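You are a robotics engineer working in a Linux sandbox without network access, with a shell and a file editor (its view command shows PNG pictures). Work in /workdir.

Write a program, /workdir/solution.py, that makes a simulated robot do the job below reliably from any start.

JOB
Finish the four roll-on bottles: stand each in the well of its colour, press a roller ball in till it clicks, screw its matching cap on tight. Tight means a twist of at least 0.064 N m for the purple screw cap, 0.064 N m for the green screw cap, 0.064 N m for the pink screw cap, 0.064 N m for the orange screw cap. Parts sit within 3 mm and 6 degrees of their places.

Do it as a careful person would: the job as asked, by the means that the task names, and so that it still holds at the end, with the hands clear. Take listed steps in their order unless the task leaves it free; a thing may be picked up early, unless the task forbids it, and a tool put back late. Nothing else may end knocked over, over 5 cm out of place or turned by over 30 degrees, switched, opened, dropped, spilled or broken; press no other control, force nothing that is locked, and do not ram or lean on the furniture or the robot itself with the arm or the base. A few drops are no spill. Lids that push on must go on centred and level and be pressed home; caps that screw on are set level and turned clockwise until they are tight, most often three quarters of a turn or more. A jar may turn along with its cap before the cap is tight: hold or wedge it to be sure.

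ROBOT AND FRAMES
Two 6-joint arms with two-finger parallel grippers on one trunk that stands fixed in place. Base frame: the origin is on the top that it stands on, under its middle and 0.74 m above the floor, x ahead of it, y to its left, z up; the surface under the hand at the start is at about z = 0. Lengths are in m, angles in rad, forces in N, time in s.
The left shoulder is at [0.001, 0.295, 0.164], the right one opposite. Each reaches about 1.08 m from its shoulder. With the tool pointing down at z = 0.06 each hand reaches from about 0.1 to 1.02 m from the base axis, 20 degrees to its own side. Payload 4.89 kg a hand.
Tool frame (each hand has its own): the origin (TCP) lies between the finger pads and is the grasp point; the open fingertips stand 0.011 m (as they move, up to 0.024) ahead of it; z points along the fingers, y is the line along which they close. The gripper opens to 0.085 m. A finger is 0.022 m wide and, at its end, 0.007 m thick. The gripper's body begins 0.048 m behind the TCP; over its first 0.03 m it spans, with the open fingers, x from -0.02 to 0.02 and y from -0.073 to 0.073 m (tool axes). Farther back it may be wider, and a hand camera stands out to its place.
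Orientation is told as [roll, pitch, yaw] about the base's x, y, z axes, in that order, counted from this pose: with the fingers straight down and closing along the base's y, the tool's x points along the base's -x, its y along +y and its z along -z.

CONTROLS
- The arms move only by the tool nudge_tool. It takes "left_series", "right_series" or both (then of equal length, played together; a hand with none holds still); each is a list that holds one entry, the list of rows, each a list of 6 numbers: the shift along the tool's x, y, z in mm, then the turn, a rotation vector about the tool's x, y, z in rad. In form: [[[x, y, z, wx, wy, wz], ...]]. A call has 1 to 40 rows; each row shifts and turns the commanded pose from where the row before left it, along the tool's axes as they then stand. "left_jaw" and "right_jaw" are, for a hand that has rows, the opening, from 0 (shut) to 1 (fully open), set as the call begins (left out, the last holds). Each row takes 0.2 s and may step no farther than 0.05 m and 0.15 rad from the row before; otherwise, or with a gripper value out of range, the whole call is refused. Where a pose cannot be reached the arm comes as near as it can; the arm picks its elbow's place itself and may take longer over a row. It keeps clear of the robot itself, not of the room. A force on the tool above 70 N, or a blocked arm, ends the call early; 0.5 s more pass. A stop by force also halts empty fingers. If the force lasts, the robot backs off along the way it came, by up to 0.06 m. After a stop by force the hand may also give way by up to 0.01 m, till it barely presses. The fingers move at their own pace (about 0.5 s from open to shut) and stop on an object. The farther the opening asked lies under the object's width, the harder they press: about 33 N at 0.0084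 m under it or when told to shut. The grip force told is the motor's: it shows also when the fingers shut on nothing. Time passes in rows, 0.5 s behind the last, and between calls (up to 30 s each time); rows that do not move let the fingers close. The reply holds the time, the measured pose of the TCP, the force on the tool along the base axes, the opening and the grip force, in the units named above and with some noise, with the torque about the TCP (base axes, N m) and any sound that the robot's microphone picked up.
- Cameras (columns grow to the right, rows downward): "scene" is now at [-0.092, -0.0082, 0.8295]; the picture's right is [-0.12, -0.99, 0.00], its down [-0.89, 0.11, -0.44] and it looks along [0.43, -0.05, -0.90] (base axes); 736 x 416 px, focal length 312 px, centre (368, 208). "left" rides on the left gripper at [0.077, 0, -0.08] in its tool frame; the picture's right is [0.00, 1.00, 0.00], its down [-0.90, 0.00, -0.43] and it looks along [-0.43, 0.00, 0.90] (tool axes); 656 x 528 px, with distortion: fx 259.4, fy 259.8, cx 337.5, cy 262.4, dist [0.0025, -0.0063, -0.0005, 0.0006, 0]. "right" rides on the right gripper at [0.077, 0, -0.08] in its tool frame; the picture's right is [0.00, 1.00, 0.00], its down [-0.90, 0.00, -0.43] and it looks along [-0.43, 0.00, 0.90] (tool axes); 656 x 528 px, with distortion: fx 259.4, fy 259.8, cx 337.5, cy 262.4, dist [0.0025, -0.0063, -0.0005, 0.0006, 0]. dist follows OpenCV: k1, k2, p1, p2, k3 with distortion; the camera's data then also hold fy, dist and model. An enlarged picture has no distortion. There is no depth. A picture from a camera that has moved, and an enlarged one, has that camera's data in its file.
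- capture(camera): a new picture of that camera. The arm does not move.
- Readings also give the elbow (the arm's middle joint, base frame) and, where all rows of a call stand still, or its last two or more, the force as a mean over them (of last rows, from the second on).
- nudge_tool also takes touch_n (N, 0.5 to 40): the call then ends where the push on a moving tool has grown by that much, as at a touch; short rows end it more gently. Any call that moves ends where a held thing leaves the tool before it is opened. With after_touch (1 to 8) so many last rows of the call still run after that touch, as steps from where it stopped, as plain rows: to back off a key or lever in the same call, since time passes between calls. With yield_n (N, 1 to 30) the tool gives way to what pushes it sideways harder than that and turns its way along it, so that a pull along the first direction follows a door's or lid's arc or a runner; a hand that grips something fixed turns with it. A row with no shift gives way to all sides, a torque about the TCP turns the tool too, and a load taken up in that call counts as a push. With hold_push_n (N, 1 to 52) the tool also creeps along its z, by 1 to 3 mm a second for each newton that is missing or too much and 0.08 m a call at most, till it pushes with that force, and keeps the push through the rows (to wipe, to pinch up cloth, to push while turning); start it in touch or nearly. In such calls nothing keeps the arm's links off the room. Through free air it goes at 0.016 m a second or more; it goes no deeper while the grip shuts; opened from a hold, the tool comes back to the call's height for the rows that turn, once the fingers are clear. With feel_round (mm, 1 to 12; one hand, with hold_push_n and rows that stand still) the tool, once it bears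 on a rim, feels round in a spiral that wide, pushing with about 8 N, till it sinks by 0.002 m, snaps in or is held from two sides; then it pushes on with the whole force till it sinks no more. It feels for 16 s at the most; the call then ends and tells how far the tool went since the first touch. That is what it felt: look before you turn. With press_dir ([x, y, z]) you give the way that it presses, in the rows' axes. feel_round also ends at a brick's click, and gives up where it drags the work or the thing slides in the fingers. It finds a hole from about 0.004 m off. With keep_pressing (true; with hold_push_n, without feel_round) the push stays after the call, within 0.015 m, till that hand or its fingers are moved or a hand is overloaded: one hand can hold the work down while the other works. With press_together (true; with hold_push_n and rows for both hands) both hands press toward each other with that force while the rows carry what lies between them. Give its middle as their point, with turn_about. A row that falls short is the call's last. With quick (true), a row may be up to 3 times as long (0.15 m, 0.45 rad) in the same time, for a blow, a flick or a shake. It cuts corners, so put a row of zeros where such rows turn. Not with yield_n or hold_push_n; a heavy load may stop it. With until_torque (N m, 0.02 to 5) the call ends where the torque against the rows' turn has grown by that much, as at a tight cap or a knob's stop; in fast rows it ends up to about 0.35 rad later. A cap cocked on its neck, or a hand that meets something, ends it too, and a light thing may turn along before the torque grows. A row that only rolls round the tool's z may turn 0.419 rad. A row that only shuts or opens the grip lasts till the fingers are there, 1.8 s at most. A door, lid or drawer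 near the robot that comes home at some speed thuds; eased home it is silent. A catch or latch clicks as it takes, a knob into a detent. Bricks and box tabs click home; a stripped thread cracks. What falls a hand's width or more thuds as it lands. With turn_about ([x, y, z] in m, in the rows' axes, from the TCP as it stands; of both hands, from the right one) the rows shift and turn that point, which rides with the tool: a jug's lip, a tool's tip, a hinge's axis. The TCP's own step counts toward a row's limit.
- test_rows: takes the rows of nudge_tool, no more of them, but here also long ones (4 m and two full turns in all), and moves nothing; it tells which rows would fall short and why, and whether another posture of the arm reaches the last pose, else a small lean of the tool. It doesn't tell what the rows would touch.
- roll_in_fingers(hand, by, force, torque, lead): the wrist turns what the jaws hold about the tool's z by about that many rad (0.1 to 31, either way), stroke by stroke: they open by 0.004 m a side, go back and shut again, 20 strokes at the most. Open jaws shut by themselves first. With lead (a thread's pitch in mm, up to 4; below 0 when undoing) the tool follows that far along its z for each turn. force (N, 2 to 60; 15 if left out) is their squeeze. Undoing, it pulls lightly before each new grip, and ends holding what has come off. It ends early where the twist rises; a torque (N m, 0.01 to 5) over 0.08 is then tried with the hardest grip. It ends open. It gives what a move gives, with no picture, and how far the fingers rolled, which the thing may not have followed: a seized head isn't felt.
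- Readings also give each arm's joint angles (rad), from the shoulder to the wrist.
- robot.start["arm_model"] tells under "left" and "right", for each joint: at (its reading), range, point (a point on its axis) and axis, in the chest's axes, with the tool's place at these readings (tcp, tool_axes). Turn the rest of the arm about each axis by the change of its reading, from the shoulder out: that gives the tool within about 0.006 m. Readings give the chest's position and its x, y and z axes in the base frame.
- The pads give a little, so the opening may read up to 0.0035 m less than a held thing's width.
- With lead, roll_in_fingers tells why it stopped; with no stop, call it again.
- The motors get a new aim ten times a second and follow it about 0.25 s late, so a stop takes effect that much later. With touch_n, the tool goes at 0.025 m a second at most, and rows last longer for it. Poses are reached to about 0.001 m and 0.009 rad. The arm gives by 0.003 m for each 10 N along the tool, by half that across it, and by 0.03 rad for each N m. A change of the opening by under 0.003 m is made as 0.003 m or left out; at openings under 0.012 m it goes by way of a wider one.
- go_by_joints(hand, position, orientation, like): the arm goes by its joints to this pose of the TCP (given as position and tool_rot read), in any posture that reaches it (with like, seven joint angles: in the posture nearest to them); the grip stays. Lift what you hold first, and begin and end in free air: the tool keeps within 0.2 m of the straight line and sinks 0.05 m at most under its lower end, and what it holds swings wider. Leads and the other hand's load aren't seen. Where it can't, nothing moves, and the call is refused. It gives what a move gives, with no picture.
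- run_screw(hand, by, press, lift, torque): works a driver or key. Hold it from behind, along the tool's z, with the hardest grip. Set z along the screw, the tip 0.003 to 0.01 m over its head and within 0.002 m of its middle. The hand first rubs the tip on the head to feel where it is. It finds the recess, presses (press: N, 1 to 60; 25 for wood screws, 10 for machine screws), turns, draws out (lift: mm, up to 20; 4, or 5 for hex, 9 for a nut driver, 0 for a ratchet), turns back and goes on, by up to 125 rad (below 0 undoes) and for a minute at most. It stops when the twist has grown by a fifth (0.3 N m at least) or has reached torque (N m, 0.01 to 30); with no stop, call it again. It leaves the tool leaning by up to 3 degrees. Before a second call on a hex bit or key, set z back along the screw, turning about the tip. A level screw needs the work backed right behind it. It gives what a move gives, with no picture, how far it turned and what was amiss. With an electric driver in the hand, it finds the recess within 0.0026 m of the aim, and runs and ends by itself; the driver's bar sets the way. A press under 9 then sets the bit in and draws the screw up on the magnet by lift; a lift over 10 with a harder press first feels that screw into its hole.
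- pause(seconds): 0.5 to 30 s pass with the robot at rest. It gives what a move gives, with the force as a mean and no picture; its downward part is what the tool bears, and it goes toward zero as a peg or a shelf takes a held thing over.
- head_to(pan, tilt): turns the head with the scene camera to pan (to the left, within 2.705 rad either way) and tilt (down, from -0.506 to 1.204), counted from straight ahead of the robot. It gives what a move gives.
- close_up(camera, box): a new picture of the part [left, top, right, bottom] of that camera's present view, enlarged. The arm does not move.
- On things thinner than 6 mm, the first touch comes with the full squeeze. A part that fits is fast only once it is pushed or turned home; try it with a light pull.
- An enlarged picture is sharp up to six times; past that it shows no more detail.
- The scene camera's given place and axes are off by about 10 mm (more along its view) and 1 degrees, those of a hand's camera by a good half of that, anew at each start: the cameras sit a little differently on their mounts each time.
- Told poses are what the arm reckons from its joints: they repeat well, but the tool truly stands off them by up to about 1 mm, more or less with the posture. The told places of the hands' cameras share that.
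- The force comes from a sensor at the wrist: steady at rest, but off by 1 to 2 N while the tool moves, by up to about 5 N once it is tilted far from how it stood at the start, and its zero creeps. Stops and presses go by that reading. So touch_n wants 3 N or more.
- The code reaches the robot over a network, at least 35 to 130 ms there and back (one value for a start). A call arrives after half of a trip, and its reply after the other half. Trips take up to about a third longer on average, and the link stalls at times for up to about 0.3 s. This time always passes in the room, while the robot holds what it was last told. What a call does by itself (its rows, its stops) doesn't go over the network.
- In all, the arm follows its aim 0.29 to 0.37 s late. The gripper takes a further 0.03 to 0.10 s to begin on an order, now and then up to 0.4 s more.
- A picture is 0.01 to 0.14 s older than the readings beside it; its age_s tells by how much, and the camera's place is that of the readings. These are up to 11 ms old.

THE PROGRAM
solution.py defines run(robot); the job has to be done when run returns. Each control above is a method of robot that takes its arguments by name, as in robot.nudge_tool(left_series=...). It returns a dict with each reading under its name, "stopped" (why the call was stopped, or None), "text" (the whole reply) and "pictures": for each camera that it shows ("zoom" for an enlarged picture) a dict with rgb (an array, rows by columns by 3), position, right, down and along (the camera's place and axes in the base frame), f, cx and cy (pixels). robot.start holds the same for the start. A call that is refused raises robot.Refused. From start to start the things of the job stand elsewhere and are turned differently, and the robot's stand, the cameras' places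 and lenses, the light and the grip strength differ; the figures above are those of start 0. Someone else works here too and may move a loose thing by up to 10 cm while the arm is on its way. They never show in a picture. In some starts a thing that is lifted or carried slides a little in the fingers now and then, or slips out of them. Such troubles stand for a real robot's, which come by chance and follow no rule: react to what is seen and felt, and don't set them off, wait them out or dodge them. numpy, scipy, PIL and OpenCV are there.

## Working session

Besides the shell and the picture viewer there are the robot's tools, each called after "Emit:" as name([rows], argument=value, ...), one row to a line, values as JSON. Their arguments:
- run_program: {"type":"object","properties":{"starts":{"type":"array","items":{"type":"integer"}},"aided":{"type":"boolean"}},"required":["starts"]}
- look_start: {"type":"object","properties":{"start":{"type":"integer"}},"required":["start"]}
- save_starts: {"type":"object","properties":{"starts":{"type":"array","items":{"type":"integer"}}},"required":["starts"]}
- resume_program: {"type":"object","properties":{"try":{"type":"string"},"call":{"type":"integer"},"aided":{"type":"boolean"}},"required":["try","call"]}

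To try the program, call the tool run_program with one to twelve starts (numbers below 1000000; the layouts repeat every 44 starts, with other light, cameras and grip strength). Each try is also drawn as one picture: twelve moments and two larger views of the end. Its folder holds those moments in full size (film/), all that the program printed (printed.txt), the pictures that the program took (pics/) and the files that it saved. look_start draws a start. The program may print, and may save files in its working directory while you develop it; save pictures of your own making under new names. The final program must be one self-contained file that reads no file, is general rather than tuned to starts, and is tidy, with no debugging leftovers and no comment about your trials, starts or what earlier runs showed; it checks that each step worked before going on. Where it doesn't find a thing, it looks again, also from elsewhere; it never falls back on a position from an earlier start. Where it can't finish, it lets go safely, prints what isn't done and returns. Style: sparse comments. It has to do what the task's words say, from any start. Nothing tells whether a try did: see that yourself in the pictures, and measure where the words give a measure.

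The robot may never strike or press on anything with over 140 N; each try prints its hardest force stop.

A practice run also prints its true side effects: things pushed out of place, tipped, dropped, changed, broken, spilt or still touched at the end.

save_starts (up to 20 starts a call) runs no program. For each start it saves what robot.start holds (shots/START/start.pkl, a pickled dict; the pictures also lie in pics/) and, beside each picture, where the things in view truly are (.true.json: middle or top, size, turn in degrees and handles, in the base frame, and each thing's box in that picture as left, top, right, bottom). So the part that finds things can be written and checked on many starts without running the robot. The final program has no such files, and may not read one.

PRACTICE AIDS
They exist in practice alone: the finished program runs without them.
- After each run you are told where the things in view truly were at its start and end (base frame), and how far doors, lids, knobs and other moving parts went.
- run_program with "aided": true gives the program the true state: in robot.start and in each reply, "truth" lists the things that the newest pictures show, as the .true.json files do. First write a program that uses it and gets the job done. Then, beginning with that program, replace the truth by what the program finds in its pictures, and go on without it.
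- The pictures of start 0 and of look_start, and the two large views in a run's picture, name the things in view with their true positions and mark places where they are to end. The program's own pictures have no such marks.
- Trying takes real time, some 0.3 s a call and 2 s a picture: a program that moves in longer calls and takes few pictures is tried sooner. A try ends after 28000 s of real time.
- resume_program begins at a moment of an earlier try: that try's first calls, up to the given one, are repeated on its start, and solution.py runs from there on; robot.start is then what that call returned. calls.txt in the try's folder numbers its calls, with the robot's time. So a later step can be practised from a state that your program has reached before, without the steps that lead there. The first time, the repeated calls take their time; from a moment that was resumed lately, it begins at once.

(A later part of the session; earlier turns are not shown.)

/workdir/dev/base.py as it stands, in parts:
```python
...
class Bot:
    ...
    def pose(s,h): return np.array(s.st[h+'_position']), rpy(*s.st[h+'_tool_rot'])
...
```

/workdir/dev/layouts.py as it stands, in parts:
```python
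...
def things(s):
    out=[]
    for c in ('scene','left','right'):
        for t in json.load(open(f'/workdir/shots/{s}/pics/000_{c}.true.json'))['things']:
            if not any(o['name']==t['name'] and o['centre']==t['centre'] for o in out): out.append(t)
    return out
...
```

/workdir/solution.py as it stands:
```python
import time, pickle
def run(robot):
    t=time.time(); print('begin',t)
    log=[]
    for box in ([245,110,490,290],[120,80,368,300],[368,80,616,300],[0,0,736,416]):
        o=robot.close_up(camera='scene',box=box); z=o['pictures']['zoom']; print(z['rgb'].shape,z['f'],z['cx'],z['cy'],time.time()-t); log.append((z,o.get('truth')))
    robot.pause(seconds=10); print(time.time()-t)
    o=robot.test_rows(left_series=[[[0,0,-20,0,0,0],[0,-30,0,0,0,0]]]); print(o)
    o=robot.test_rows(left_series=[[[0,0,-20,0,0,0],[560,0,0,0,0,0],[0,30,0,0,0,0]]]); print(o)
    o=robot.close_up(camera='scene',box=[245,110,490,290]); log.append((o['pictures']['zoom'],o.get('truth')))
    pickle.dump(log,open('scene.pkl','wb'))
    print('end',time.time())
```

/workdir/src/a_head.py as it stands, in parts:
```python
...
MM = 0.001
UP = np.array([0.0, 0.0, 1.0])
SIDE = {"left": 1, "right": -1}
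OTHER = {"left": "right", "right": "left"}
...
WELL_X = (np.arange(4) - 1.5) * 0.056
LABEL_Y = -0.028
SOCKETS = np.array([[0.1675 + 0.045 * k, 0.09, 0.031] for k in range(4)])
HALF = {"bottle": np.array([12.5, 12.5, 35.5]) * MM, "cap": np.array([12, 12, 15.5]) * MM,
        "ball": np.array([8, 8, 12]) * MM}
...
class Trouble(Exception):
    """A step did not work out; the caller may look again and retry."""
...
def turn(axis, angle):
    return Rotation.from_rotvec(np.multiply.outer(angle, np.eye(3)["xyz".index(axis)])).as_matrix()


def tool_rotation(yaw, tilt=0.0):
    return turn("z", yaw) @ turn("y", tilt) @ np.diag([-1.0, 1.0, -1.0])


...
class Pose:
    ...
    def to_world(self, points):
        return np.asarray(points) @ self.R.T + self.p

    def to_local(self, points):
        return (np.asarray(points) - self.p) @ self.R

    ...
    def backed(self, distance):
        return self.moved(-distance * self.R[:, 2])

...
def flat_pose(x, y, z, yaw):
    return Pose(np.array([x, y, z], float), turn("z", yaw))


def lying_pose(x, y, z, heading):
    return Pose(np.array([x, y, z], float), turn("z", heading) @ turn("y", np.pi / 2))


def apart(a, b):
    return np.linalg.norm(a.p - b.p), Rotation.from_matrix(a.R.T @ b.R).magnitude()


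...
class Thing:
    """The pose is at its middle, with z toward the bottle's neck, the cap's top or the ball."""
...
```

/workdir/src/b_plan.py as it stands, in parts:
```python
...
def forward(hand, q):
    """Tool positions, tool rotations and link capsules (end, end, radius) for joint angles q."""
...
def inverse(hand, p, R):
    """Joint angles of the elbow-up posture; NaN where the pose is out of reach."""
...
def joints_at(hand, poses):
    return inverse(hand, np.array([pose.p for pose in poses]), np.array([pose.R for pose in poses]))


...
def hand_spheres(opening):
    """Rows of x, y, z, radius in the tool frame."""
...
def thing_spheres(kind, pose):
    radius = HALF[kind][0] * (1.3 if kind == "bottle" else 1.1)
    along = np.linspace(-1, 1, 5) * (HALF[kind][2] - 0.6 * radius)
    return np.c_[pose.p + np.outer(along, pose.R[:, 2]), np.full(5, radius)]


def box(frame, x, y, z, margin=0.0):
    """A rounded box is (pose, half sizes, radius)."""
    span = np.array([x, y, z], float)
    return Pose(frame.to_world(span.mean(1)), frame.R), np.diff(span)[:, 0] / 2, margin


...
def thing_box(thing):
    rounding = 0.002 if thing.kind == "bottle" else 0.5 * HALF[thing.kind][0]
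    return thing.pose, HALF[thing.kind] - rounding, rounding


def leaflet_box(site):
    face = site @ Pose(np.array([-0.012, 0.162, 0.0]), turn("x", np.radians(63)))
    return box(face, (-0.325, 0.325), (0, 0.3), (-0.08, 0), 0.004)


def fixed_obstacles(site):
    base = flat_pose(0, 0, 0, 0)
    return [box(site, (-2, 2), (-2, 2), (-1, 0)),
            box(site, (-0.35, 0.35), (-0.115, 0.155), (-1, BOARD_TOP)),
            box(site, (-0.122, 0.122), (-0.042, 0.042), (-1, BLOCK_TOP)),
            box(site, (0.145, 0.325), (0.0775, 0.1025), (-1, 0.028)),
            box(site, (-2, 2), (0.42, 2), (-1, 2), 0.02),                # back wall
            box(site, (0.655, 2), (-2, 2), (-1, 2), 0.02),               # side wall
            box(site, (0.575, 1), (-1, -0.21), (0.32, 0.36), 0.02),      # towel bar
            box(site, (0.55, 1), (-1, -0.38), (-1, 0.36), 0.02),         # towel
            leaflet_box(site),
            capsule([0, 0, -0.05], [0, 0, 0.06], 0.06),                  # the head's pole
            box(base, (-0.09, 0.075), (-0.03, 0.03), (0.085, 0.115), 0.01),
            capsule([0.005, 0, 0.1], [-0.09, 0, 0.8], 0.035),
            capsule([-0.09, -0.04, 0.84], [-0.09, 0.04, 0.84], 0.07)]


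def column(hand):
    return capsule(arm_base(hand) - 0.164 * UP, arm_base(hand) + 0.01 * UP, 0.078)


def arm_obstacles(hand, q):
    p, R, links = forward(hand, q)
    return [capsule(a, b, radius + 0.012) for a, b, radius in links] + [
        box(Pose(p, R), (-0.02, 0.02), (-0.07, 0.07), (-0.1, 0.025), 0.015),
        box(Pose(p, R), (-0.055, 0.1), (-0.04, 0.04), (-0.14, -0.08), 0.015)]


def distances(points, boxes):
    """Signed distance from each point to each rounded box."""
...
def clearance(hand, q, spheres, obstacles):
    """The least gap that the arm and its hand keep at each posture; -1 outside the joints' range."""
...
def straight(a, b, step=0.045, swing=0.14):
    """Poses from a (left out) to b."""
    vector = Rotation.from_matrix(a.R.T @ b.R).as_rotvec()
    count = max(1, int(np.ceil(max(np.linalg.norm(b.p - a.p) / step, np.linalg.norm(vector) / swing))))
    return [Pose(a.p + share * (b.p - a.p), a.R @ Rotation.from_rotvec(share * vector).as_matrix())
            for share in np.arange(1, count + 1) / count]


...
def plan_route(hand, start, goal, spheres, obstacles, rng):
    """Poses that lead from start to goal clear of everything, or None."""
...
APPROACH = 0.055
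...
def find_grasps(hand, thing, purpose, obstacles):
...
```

```bash
cd /workdir; df -h . | tail -1; cat runs/017_start1/pics/001_zoom.json; echo; cat runs/012_start0/pics/116_right.json; echo; cat > src/d_move.py <<'EOF'

# ---------------------------------------------------------------- moving the arms

class Arms:
    """Keeps the commanded poses and what is known of the workplace, and moves without collisions."""

    def __init__(self, robot):
        self.robot = robot
        self.reading = robot.start
        self.commanded = {hand: self.measured(hand) for hand in SIDE}
        self.opening = {hand: self.width(hand) for hand in SIDE}
        self.load = {hand: None for hand in SIDE}
        self.site = self.leaflet = None
        self.things = {}
        self.rng = np.random.default_rng(0)

    def measured(self, hand):
        R = Rotation.from_euler("xyz", self.reading[hand + "_tool_rot"]).as_matrix() @ tool_rotation(0.0)
        return Pose(np.array(self.reading[hand + "_position"], float), R)

    def width(self, hand):
        return self.reading[hand + "_width"]

    def joints(self, hand):
        return joints_at(hand, [self.measured(hand)])[0]

    def obstacles(self, hand, skip=(), other_arm=False):
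        boxes = fixed_obstacles(self.site, self.leaflet) + [column(OTHER[hand])]
        boxes += [thing_box(thing) for key, thing in self.things.items() if key not in skip]
        return boxes + (arm_obstacles(OTHER[hand], self.joints(OTHER[hand])) if other_arm else [])

    def spheres(self, hand, opening=None):
        spheres = hand_spheres(self.opening[hand])
        if opening is not None:
            spheres = np.r_[spheres, hand_spheres(opening)]
        load = self.load[hand]
        return spheres if load is None else np.r_[spheres, thing_spheres(load.kind, load.pose)]

    def rows(self, hand, poses):
        steps = [a.inverse() @ b for a, b in zip([self.commanded[hand]] + poses, poses)]
        return [[*map(float, step.p / MM), *map(float, Rotation.from_matrix(step.R).as_rotvec())] for step in steps]

    def follow(self, hand, poses, opening=None, **options):
        """Plays the poses as rows; returns why the move stopped, or None."""
        if opening is not None:
            self.opening[hand] = opening
            options[hand + "_jaw"] = float(np.clip(opening / 0.085, 0, 1))
        for start in range(0, len(poses), 40):
            part = poses[start:start + 40]
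            self.reading = self.robot.nudge_tool(**{hand + "_series": [self.rows(hand, part)]}, **options)
            if self.reading["stopped"]:
                self.commanded[hand] = self.measured(hand)
                return self.reading["stopped"]
            self.commanded[hand] = part[-1]
        return None

    def resync(self, hand):
        """In free air the measured pose scatters round the commanded one, so it corrects its drift."""
        told, reckoned = self.measured(hand), self.commanded[hand]
        distance, angle = apart(told, reckoned)
        if distance > 0.01 or angle > 0.04:
            self.commanded[hand] = told
            raise Trouble(f"the {hand} arm fell short of its goal")
        error = Rotation.from_matrix(reckoned.R.T @ told.R).as_rotvec()
        self.commanded[hand] = Pose(reckoned.p + 0.7 * (told.p - reckoned.p),
                                    reckoned.R @ Rotation.from_rotvec(0.4 * error).as_matrix())

    def glide(self, hand, goal, opening=None, step=0.045):
        stopped = self.follow(hand, straight(self.commanded[hand], goal, step), opening)
        if stopped:
            raise Trouble(stopped)
        self.resync(hand)

    def set_jaws(self, hand, opening):
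        self.follow(hand, [self.commanded[hand]], opening)

    def route(self, hand, goal, opening=None, skip=()):
        obstacles = self.obstacles(hand, skip, other_arm=True)
        for _ in range(3):
            route = plan_route(hand, self.commanded[hand], goal, self.spheres(hand, opening), obstacles, self.rng)
            if route is None or len(route) < 4:
                return route
            rows = self.rows(hand, route[1::2] + route[-1:] if len(route) > 40 else route)[:40]
            if "fall short" not in self.robot.test_rows(**{hand + "_series": [rows]})["text"]:
                return route
            obstacles = obstacles[:2] + [(pose, half, radius + 0.006) for pose, half, radius in obstacles[2:]]
        return None

    def travel(self, hand, route, opening=None):
        stopped = self.follow(hand, route, opening)
        if stopped:
            raise Trouble(stopped)
        self.resync(hand)

    def go(self, hand, goal, opening=None, then=(), skip=()):
        """Takes a hand to the goal, first parking the other arm clear of it and of the poses that follow."""
        self.park(OTHER[hand], [goal, *then])
        route = self.route(hand, goal, opening, skip)
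        if route is None:
            self.park(OTHER[hand], [goal, *then, self.commanded[hand]], wanted=0.2)
            route = self.route(hand, goal, opening, skip)
        if route is None:
            raise Trouble(f"no clear way for the {hand} hand")
        self.travel(hand, route, opening)

    def park(self, hand, poses, wanted=0.04):
        """Unless it already is, moves an arm well clear of the other hand's poses and of the block."""
        other = OTHER[hand]
        over_block = Pose(self.site.p + 0.2 * UP, tool_rotation(0.0))
        busy = [shape for q in joints_at(other, [*poses, over_block]) if not np.isnan(q).any()
                for shape in arm_obstacles(other, q)]
        now = self.joints(hand)
        stands = np.array([now] + [[swing, lift, reach - lift, reach, np.pi / 2, 0] for swing, lift, reach in
                                   product(np.arange(-1.2, 0.7, 0.3), (-0.75, -0.45, -0.15), (1.05, 1.35, 1.65))])
        spheres = hand_spheres(0.085)
        room = self.room_for(hand, stands, busy)
        if room[0] > wanted:
            return
        safe = clearance(hand, stands, spheres, self.obstacles(hand, other_arm=True)) > 0.02
        cost = 0.02 * np.abs(stands - now)[:, :3].max(-1) - np.minimum(room, max(wanted, 0.12))
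        for k in [k for k in np.argsort(cost) if safe[k] and room[k] > room[0] + 0.005][:4]:
            route = self.route(hand, Pose(*forward(hand, stands[k])[:2]))
            if route:
                return self.travel(hand, route)

    @staticmethod
    def room_for(hand, q, obstacles):
        p, _, links = forward(hand, q)
        links = links + [(links[-1][1], p, 0.08)]
        share = np.linspace(0, 1, 7)[:, None, None]
        return np.min([distances(a + share * (b - a), obstacles).min((0, 2)) - radius for a, b, radius in links], 0)

EOF
python3 - <<'EOF'
s=open('/workdir/src/b_plan.py').read()
a=s.index('def leaflet_box'); b=s.index('    base = flat_pose')
s=s[:a]+'''def leaflet_box(site, leaflet):
    """leaflet is the middle of the sheet's lower edge; until it is measured, all its usual places count."""
    foot, half = (leaflet, 0.21) if leaflet else (site @ flat_pose(-0.012, 0.162, 0, 0), 0.325)
    return box(foot @ Pose(np.zeros(3), turn("x", LEAFLET_SLOPE)), (-half, half), (0, 0.297), (-0.05, 0), 0.005)


def fixed_obstacles(site, leaflet):
'''+s[b:]
s=s.replace("leaflet_box(site),","leaflet_box(site, leaflet),")
open('/workdir/src/b_plan.py','w').write(s)
s=open('/workdir/src/a_head.py').read()
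s=s.replace("LABEL_Y = -0.028\n","LABEL_Y = -0.028\nLEAFLET_SLOPE = np.radians(63)\n")
open('/workdir/src/a_head.py','w').write(s)
EOF
cat > dev/collect.py <<'EOF'
import pickle, time, traceback
IDX={'lav':0,'pur':0,'min':1,'gre':1,'ros':2,'pin':2,'ora':3}
def run(robot):
    A=Arms(robot); log=[]; out=open('log.txt','w')
    def say(*a): print(*a,file=out,flush=True)
    def absorb(T):
        for t in T:
            n=t['name']
            if 'oil bottle' in n or 'cap' in n.split():
                k='bottle' if 'bottle' in n else 'cap'; a=np.radians(t['yaw'])
                if t['tilt']<45: P=flat_pose(*t['centre'],a)
                elif t['tilt']>135: P=Pose(np.array(t['centre']),turn('x',np.pi))
                else: P=lying_pose(*t['centre'],a+np.pi/2)
                A.things[k,IDX[n[:3]]]=Thing(k,IDX[n[:3]],P)
            if 'leaflet' in n: A.leaflet=flat_pose(*t['centre'][:2],0,np.radians(t['yaw']))@flat_pose(0,-0.0965,0,0)
    T=robot.start['truth']; absorb(T)
    balls=sorted([t for t in T if 'ball' in t['name']],key=lambda t:-t['centre'][1])
    site=flat_pose(0,0,0,np.radians(balls[0]['yaw'])); site.p=np.array(balls[0]['centre'])-site.R@SOCKETS[0]; site.p[2]=0
    A.site=site
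    for k in range(4): A.things['ball',k]=Thing('ball',k,Pose(site.to_world(SOCKETS[k]),site.R))
    def rec(tag,cam,o):
        c=list(o['pictures'].values())[0]; absorb(o['truth'])
        d={k:v for k,v in c.items() if k!='rgb'}; d['png']=cv2.imencode('.png',c['rgb'])[1].tobytes()
        log.append(dict(tag=tag,cam=cam,pic=d,truth=o['truth'],tool={h:(A.measured(h).p,A.measured(h).R) for h in SIDE},width={h:A.width(h) for h in SIDE})); return c
    def proj(c,P):
        d=np.asarray(P)-c['position']; z=d@c['along']
        return np.stack([c['cx']+c['f']*(d@c['right'])/z,c['cy']+c['f']*(d@c['down'])/z],-1),z
    def shot(tag,h,P=None,r=0.05):
        c=rec(tag+' wide',h,robot.capture(camera=h))
        if P is not None:
            (u,v),z=proj(c,P); hw=max(45,c['f']*r/z)
            rec(tag+' zoom',h,robot.close_up(camera=h,box=[int(max(0,u-hw*1.24)),int(max(0,v-hw)),int(min(656,u+hw*1.24)),int(min(528,v+hw))]))
    def go(h,goal,**k):
        t=time.time()
        try:
            A.go(h,goal,**k); m=A.measured(h)
            say('go',h,'t',A.reading['t'],'real',round(time.time()-t,1),'err',((m.p-goal.p)/MM).round(1),Rotation.from_matrix(m.R@goal.R.T).as_rotvec().round(4)); return True
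        except Trouble as e: say('TROUBLE',h,e,goal.p.round(3)); return False
    def view(P,rng,yaw,tilt,ahead):
        R=tool_rotation(yaw,tilt); ray=np.array([-np.sin(ahead),0,np.cos(ahead)])
        return Pose(P-R@(ray*rng+[0.077,0,-0.08]),R)
    y0=site.yaw+np.pi/2
    for box_ in ([245,110,490,290],): rec('scene0 zoom','scene',robot.close_up(camera='scene',box=box_))
    for h in ('right','left'):
        s=SIDE[h]
        for k,(rng,yaw,tilt,ah) in enumerate([(0.40,0,0,0.15),(0.24,0,-0.2,0.2),(0.25,-s*1.2,0,0.25),(0.25,s*1.0,0.2,0.15)]):
            P=site.to_world([-s*0.25 if k==0 else 0,0,0.048]); g=view(P,rng,y0+yaw,tilt,ah)
            if clearance(h,joints_at(h,[g]),hand_spheres(0.085),A.obstacles(h))[0]<0.01: say('cal view blocked',h,k); continue
            if go(h,g): shot(f'cal{k}',h,P,0.25 if k==0 else 0.11)
        if h=='left':
            pass
        for key,t in list(A.things.items()):
            if key[0]=='ball' and key[1]!=1: continue
            t=A.things[key]
            if (site.to_local(t.pose.p)[0]>0)!=(h=='right'): continue
            a0=np.arctan2(t.pose.R[1,2],t.pose.R[0,2]) if t.attitude=='lying' else A.rng.uniform(0,6.3)
            cands=[view(t.pose.p,0.18,a0+k*np.pi+d,tl,0.43) for d in (0,0.5,-0.5,1,-1) for tl in (-0.25,0) for k in (0,1)]
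            ok=[c for c,g in zip(cands,clearance(h,joints_at(h,cands),hand_spheres(0.06),A.obstacles(h))) if g>0.012]
            if ok and go(h,ok[0],opening=0.06): shot(f'look {key[0]} {key[1]}',h,t.pose.p,0.055 if key[0]=='bottle' else 0.04)
            obs=A.obstacles(h,[key])
            G=find_grasps(h,t,'seat' if t.attitude=='upright' else 'tip',obs) or find_grasps(h,t,'shift',obs)
            if G and go(h,G[0].tool.backed(APPROACH),opening=G[0].opening): shot(f'hover {key[0]} {key[1]}',h,t.pose.p,0.055 if key[0]=='bottle' else 0.04)
        if h=='right':
            A.park('right',[Pose(site.p+0.2*UP,tool_rotation(0.0))],wanted=0.1)
    A.park('left',[],wanted=0.1)
    for box_ in ([245,110,490,290],[120,80,368,300],[368,80,616,300],[120,30,616,330]): rec('scene1 zoom','scene',robot.close_up(camera='scene',box=box_))
    pickle.dump(dict(log=log,site=(site.p,site.R)),open('data.pkl','wb'))
    print('done',len(log),A.reading['t'])
EOF
cat src/a_head.py src/b_plan.py src/d_move.py dev/collect.py > solution.py; python3 -c "import solution"
```

```text
/dev/vda        252G  2.0G   80G   3% /
{"position": [-0.0886, -0.009, 0.8324], "right": [-0.1241, -0.9923, 0.0], "down": [-0.8731, 0.1092, -0.4752], "along": [0.4715, -0.059, -0.8799], "f": 707.1, "cx": 369.2, "cy": 226.5, "age_s": 0.104}
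{"position": [0.2139, -0.2191, 0.1216], "right": [-0.0031, 1.0, -0.0009], "down": [0.5899, 0.0025, 0.8075], "along": [0.8075, 0.002, -0.5899], "f": 259.4, "cx": 337.5, "cy": 262.4, "fy": 259.8, "dist": [0.0025, -0.0063, -0.0005, 0.0006, 0], "model": "radial", "age_s": 0.038}
```

Emit:
run_program(starts=[45,46,50,71], aided=true)

```text
start 45: the program ran to its end; ended at 116 s after 118 calls; force stops 0; side effects: none; picture: runs/018_start45/film.png
truly, at the start (base frame, m): lavender oil bottle middle [0.228, 0.389, 0.013], turned 161.0 degrees; mint oil bottle middle [0.377, -0.019, 0.048], turned 79.0 degrees; rose oil bottle middle [0.382, 0.389, 0.013], turned 180.0 degrees; orange oil bottle middle [0.125, 0.192, 0.013], turned 33.0 degrees; roller ball middle [0.369, -0.188, 0.031], turned -94.0 degrees; purple screw cap middle [0.176, -0.218, 0.024], turned 48.0 degrees; roller ball middle [0.366, -0.233, 0.031], turned -94.0 degrees; green screw cap middle [0.367, -0.426, 0.012], turned 78.0 degrees; roller ball middle [0.363, -0.278, 0.031], turned -94.0 degrees; pink screw cap middle [0.284, -0.198, 0.024], turned 16.0 degrees; roller ball middle [0.359, -0.322, 0.031], turned -94.0 degrees; orange screw cap middle [0.415, -0.11, 0.024], turned 36.0 degrees; roll-on bottle leaflet middle [0.576, -0.065, 0.133], turned -90.0 degrees; capping block middle [0.291, -0.014, 0.03], turned -94.0 degrees; grey work board middle [0.311, -0.016, 0.014], turned -94.0 degrees
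truly, at the end (base frame, m): lavender oil bottle middle [0.228, 0.389, 0.013], turned 161.0 degrees; mint oil bottle middle [0.377, -0.019, 0.048], turned 79.0 degrees; rose oil bottle middle [0.382, 0.389, 0.013], turned 180.0 degrees; orange oil bottle middle [0.125, 0.192, 0.013], turned 33.0 degrees; roller ball middle [0.369, -0.188, 0.031], turned -94.0 degrees; purple screw cap middle [0.176, -0.218, 0.024], turned 48.0 degrees; roller ball middle [0.366, -0.233, 0.031], turned -94.0 degrees; green screw cap middle [0.367, -0.426, 0.012], turned 78.0 degrees; roller ball middle [0.363, -0.278, 0.031], turned -94.0 degrees; pink screw cap middle [0.302, -0.285, 0.024], turned -122.0 degrees; roller ball middle [0.359, -0.322, 0.031], turned -94.0 degrees; orange screw cap middle [0.415, -0.11, 0.024], turned 36.0 degrees; roll-on bottle leaflet middle [0.576, -0.065, 0.133], turned -90.0 degrees
done 55 115.5

start 46: the program ran to its end; ended at 83 s after 93 calls; force stops 0; side effects: none; picture: runs/018_start46/film.png
truly, at the start (base frame, m): lavender oil bottle middle [0.291, 0.34, 0.048], turned -126.0 degrees; mint oil bottle middle [0.126, 0.115, 0.048], turned -73.0 degrees; rose oil bottle middle [0.329, 0.448, 0.013], turned -23.0 degrees; orange oil bottle middle [0.32, 0.138, 0.048], turned 146.0 degrees; roller ball middle [0.249, -0.113, 0.031], turned -102.0 degrees; purple screw cap middle [0.297, -0.058, 0.024], turned 31.0 degrees; roller ball middle [0.239, -0.157, 0.031], turned -102.0 degrees; green screw cap middle [0.073, -0.088, 0.024], turned 16.0 degrees; roller ball middle [0.229, -0.201, 0.031], turned -102.0 degrees; pink screw cap middle [0.283, -0.004, 0.024], turned 25.0 degrees; roller ball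 middle [0.22, -0.245, 0.031], turned -102.0 degrees; orange screw cap middle [0.017, -0.242, 0.024], turned 31.0 degrees; roll-on bottle leaflet middle [0.463, -0.042, 0.133], turned -100.0 degrees
truly, at the end (base frame, m): lavender oil bottle middle [0.291, 0.34, 0.048], turned -126.0 degrees; mint oil bottle middle [0.126, 0.115, 0.048], turned -73.0 degrees; rose oil bottle middle [0.329, 0.448, 0.013], turned -23.0 degrees; orange oil bottle middle [0.32, 0.138, 0.048], turned 146.0 degrees; roller ball middle [0.249, -0.113, 0.031], turned -102.0 degrees; purple screw cap middle [0.297, -0.058, 0.024], turned 31.0 degrees; roller ball middle [0.239, -0.157, 0.031], turned -102.0 degrees; green screw cap middle [0.073, -0.088, 0.024], turned 16.0 degrees; roller ball middle [0.229, -0.201, 0.031], turned -102.0 degrees; pink screw cap middle [0.283, -0.004, 0.024], turned 25.0 degrees; roller ball middle [0.22, -0.245, 0.031], turned -102.0 degrees; orange screw cap middle [0.017, -0.242, 0.024], turned 31.0 degrees; roll-on bottle leaflet middle [0.463, -0.042, 0.133], turned -100.0 degrees; grey work board middle [0.217, 0.065, 0.014], turned -102.0 degrees; capping block middle [0.197, 0.07, 0.03], turned -102.0 degrees
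done 47 82.3

start 50: the program crashed; ended at 0 s after 0 calls; force stops 0; side effects: none; picture: runs/018_start50/film.png
truly, at the start (base frame, m): lavender oil bottle middle [0.175, -0.069, 0.048], turned -1.0 degrees; mint oil bottle middle [0.341, 0.131, 0.048], turned -165.0 degrees; rose oil bottle middle [0.362, 0.206, 0.048], turned 26.0 degrees; orange oil bottle middle [0.418, 0.343, 0.013], turned 80.0 degrees; purple screw cap middle [0.216, -0.237, 0.024], turned 130.0 degrees; green screw cap middle [0.421, 0.071, 0.024], turned -55.0 degrees; pink screw cap middle [0.21, 0.015, 0.024], turned -112.0 degrees; orange screw cap middle [0.423, -0.374, 0.016], turned 12.0 degrees; roll-on bottle leaflet middle [0.599, 0.004, 0.133], turned -97.0 degrees
truly, at the end (base frame, m): lavender oil bottle middle [0.175, -0.069, 0.048], turned -1.0 degrees; mint oil bottle middle [0.341, 0.131, 0.048], turned -165.0 degrees; rose oil bottle middle [0.362, 0.206, 0.048], turned 26.0 degrees; orange oil bottle middle [0.418, 0.343, 0.013], turned 80.0 degrees; purple screw cap middle [0.216, -0.237, 0.024], turned 130.0 degrees; green screw cap middle [0.421, 0.071, 0.024], turned -55.0 degrees; pink screw cap middle [0.21, 0.015, 0.024], turned -112.0 degrees; orange screw cap middle [0.423, -0.374, 0.016], turned 12.0 degrees; roll-on bottle leaflet middle [0.599, 0.004, 0.133], turned -97.0 degrees
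Traceback (most recent call last):
  File "solution.py", line 629, in run
    site=flat_pose(0,0,0,np.radians(balls[0]['yaw'])); site.p=np.array(balls[0]['centre'])-site.R@SOCKETS[0]; site.p[2]=0
                                    ~~~~~^^^
IndexError: list index out of range

start 71: the program ran to its end; ended at 101 s after 108 calls; force stops 0; side effects: none; picture: runs/018_start71/film.png
truly, at the start (base frame, m): lavender oil bottle middle [0.317, -0.063, 0.048], turned -11.0 degrees; mint oil bottle middle [0.391, 0.037, 0.048], turned -112.0 degrees; rose oil bottle middle [0.489, 0.28, 0.013], turned -106.0 degrees; orange oil bottle middle [0.148, 0.096, 0.048], turned 23.0 degrees; roller ball middle [0.315, -0.136, 0.031], turned -98.0 degrees; purple screw cap middle [0.143, -0.08, 0.024], turned 178.0 degrees; roller ball middle [0.309, -0.181, 0.031], turned -98.0 degrees; green screw cap middle [0.389, -0.021, 0.024], turned -140.0 degrees; roller ball middle [0.303, -0.225, 0.031], turned -98.0 degrees; pink screw cap middle [0.356, -0.117, 0.024], turned -2.0 degrees; roller ball middle [0.297, -0.27, 0.031], turned -98.0 degrees; orange screw cap middle [0.232, -0.182, 0.024], turned -16.0 degrees; roll-on bottle leaflet middle [0.538, -0.002, 0.133], turned -98.0 degrees
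truly, at the end (base frame, m): lavender oil bottle middle [0.317, -0.063, 0.048], turned -11.0 degrees; mint oil bottle middle [0.391, 0.037, 0.048], turned -112.0 degrees; rose oil bottle middle [0.489, 0.28, 0.013], turned -106.0 degrees; orange oil bottle middle [0.148, 0.096, 0.048], turned 23.0 degrees; roller ball middle [0.315, -0.136, 0.031], turned -98.0 degrees; purple screw cap middle [0.143, -0.08, 0.024], turned 178.0 degrees; roller ball middle [0.309, -0.181, 0.031], turned -98.0 degrees; green screw cap middle [0.389, -0.021, 0.024], turned -140.0 degrees; roller ball middle [0.303, -0.225, 0.031], turned -98.0 degrees; pink screw cap middle [0.356, -0.117, 0.024], turned -2.0 degrees; roller ball middle [0.297, -0.27, 0.031], turned -98.0 degrees; orange screw cap middle [0.232, -0.182, 0.024], turned -16.0 degrees; roll-on bottle leaflet middle [0.538, -0.002, 0.133], turned -98.0 degrees; capping block middle [0.248, 0.042, 0.03], turned -98.0 degrees; grey work board middle [0.268, 0.039, 0.014], turned -98.0 degrees
done 55 101.2
```

```bash
cd /workdir; ls; ls src dev; wc -l src/*; cat src/a_head.py
```

```text
dev
pics
runs
shots
solution.py
src
start0
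stats_.py
dev:
base.py
c1.py
c2.py
collect.py
e1.py
e2.py
e3.py
e4.py
e5.py
e6.py
e7.py
e8.py
e9.py
g1.py
g2.py
g3.py
k1.py
kin.py
lay0.png
lay1.png
lay2.png
lay2.py
layouts.py
m.png
mont.py
p1.py
p2.py
room.py

src:
a_head.py
b_plan.py
d_move.py
  106 src/a_head.py
  373 src/b_plan.py
  132 src/d_move.py
  611 total
"""Finish four roll-on bottles: stand each in its well, click a roller ball in, screw its cap on."""
from dataclasses import dataclass, replace
from itertools import product

import cv2
import numpy as np
from scipy.optimize import least_squares
from scipy.spatial.transform import Rotation

MM = 0.001
UP = np.array([0.0, 0.0, 1.0])
SIDE = {"left": 1, "right": -1}
OTHER = {"left": "right", "right": "left"}
COLOURS = ("purple", "green", "pink", "orange")

# The workplace in the block's frame: x along the wells, y toward the leaflet, z up from the table.
BOARD_TOP, BLOCK_TOP, WELL_FLOOR = 0.012, 0.048, 0.024
WELL_X = (np.arange(4) - 1.5) * 0.056
LABEL_Y = -0.028
LEAFLET_SLOPE = np.radians(63)
SOCKETS = np.array([[0.1675 + 0.045 * k, 0.09, 0.031] for k in range(4)])
HALF = {"bottle": np.array([12.5, 12.5, 35.5]) * MM, "cap": np.array([12, 12, 15.5]) * MM,
        "ball": np.array([8, 8, 12]) * MM}
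GRIP_WIDTH = {"bottle": 0.025, "cap": 0.024, "ball": 0.014}


class Trouble(Exception):
    """A step did not work out; the caller may look again and retry."""


def unit(v):
    return v / np.linalg.norm(v, axis=-1, keepdims=True)


def wrap(angle):
    return (angle + np.pi) % (2 * np.pi) - np.pi


def turn(axis, angle):
    return Rotation.from_rotvec(np.multiply.outer(angle, np.eye(3)["xyz".index(axis)])).as_matrix()


def tool_rotation(yaw, tilt=0.0):
    return turn("z", yaw) @ turn("y", tilt) @ np.diag([-1.0, 1.0, -1.0])


@dataclass
class Pose:
    p: np.ndarray
    R: np.ndarray

    def __matmul__(self, other):
        return Pose(self.p + self.R @ other.p, self.R @ other.R)

    def inverse(self):
        return Pose(-self.R.T @ self.p, self.R.T)

    def to_world(self, points):
        return np.asarray(points) @ self.R.T + self.p

    def to_local(self, points):
        return (np.asarray(points) - self.p) @ self.R

    def moved(self, shift):
        return Pose(self.p + shift, self.R)

    def backed(self, distance):
        return self.moved(-distance * self.R[:, 2])

    @property
    def yaw(self):
        return np.arctan2(self.R[1, 0], self.R[0, 0])


def flat_pose(x, y, z, yaw):
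    return Pose(np.array([x, y, z], float), turn("z", yaw))


def lying_pose(x, y, z, heading):
    return Pose(np.array([x, y, z], float), turn("z", heading) @ turn("y", np.pi / 2))


def apart(a, b):
    return np.linalg.norm(a.p - b.p), Rotation.from_matrix(a.R.T @ b.R).magnitude()


@dataclass
class Thing:
    """The pose is at its middle, with z toward the bottle's neck, the cap's top or the ball."""
    kind: str
    index: int
    pose: Pose

    @property
    def key(self):
        return self.kind, self.index

    @property
    def name(self):
        return "roller ball" if self.kind == "ball" else f"{COLOURS[self.index]} {self.kind}"

    @property
    def attitude(self):
        up = self.pose.R[2, 2]
        return "upright" if up > 0.7 else "inverted" if up < -0.7 else "lying"
```

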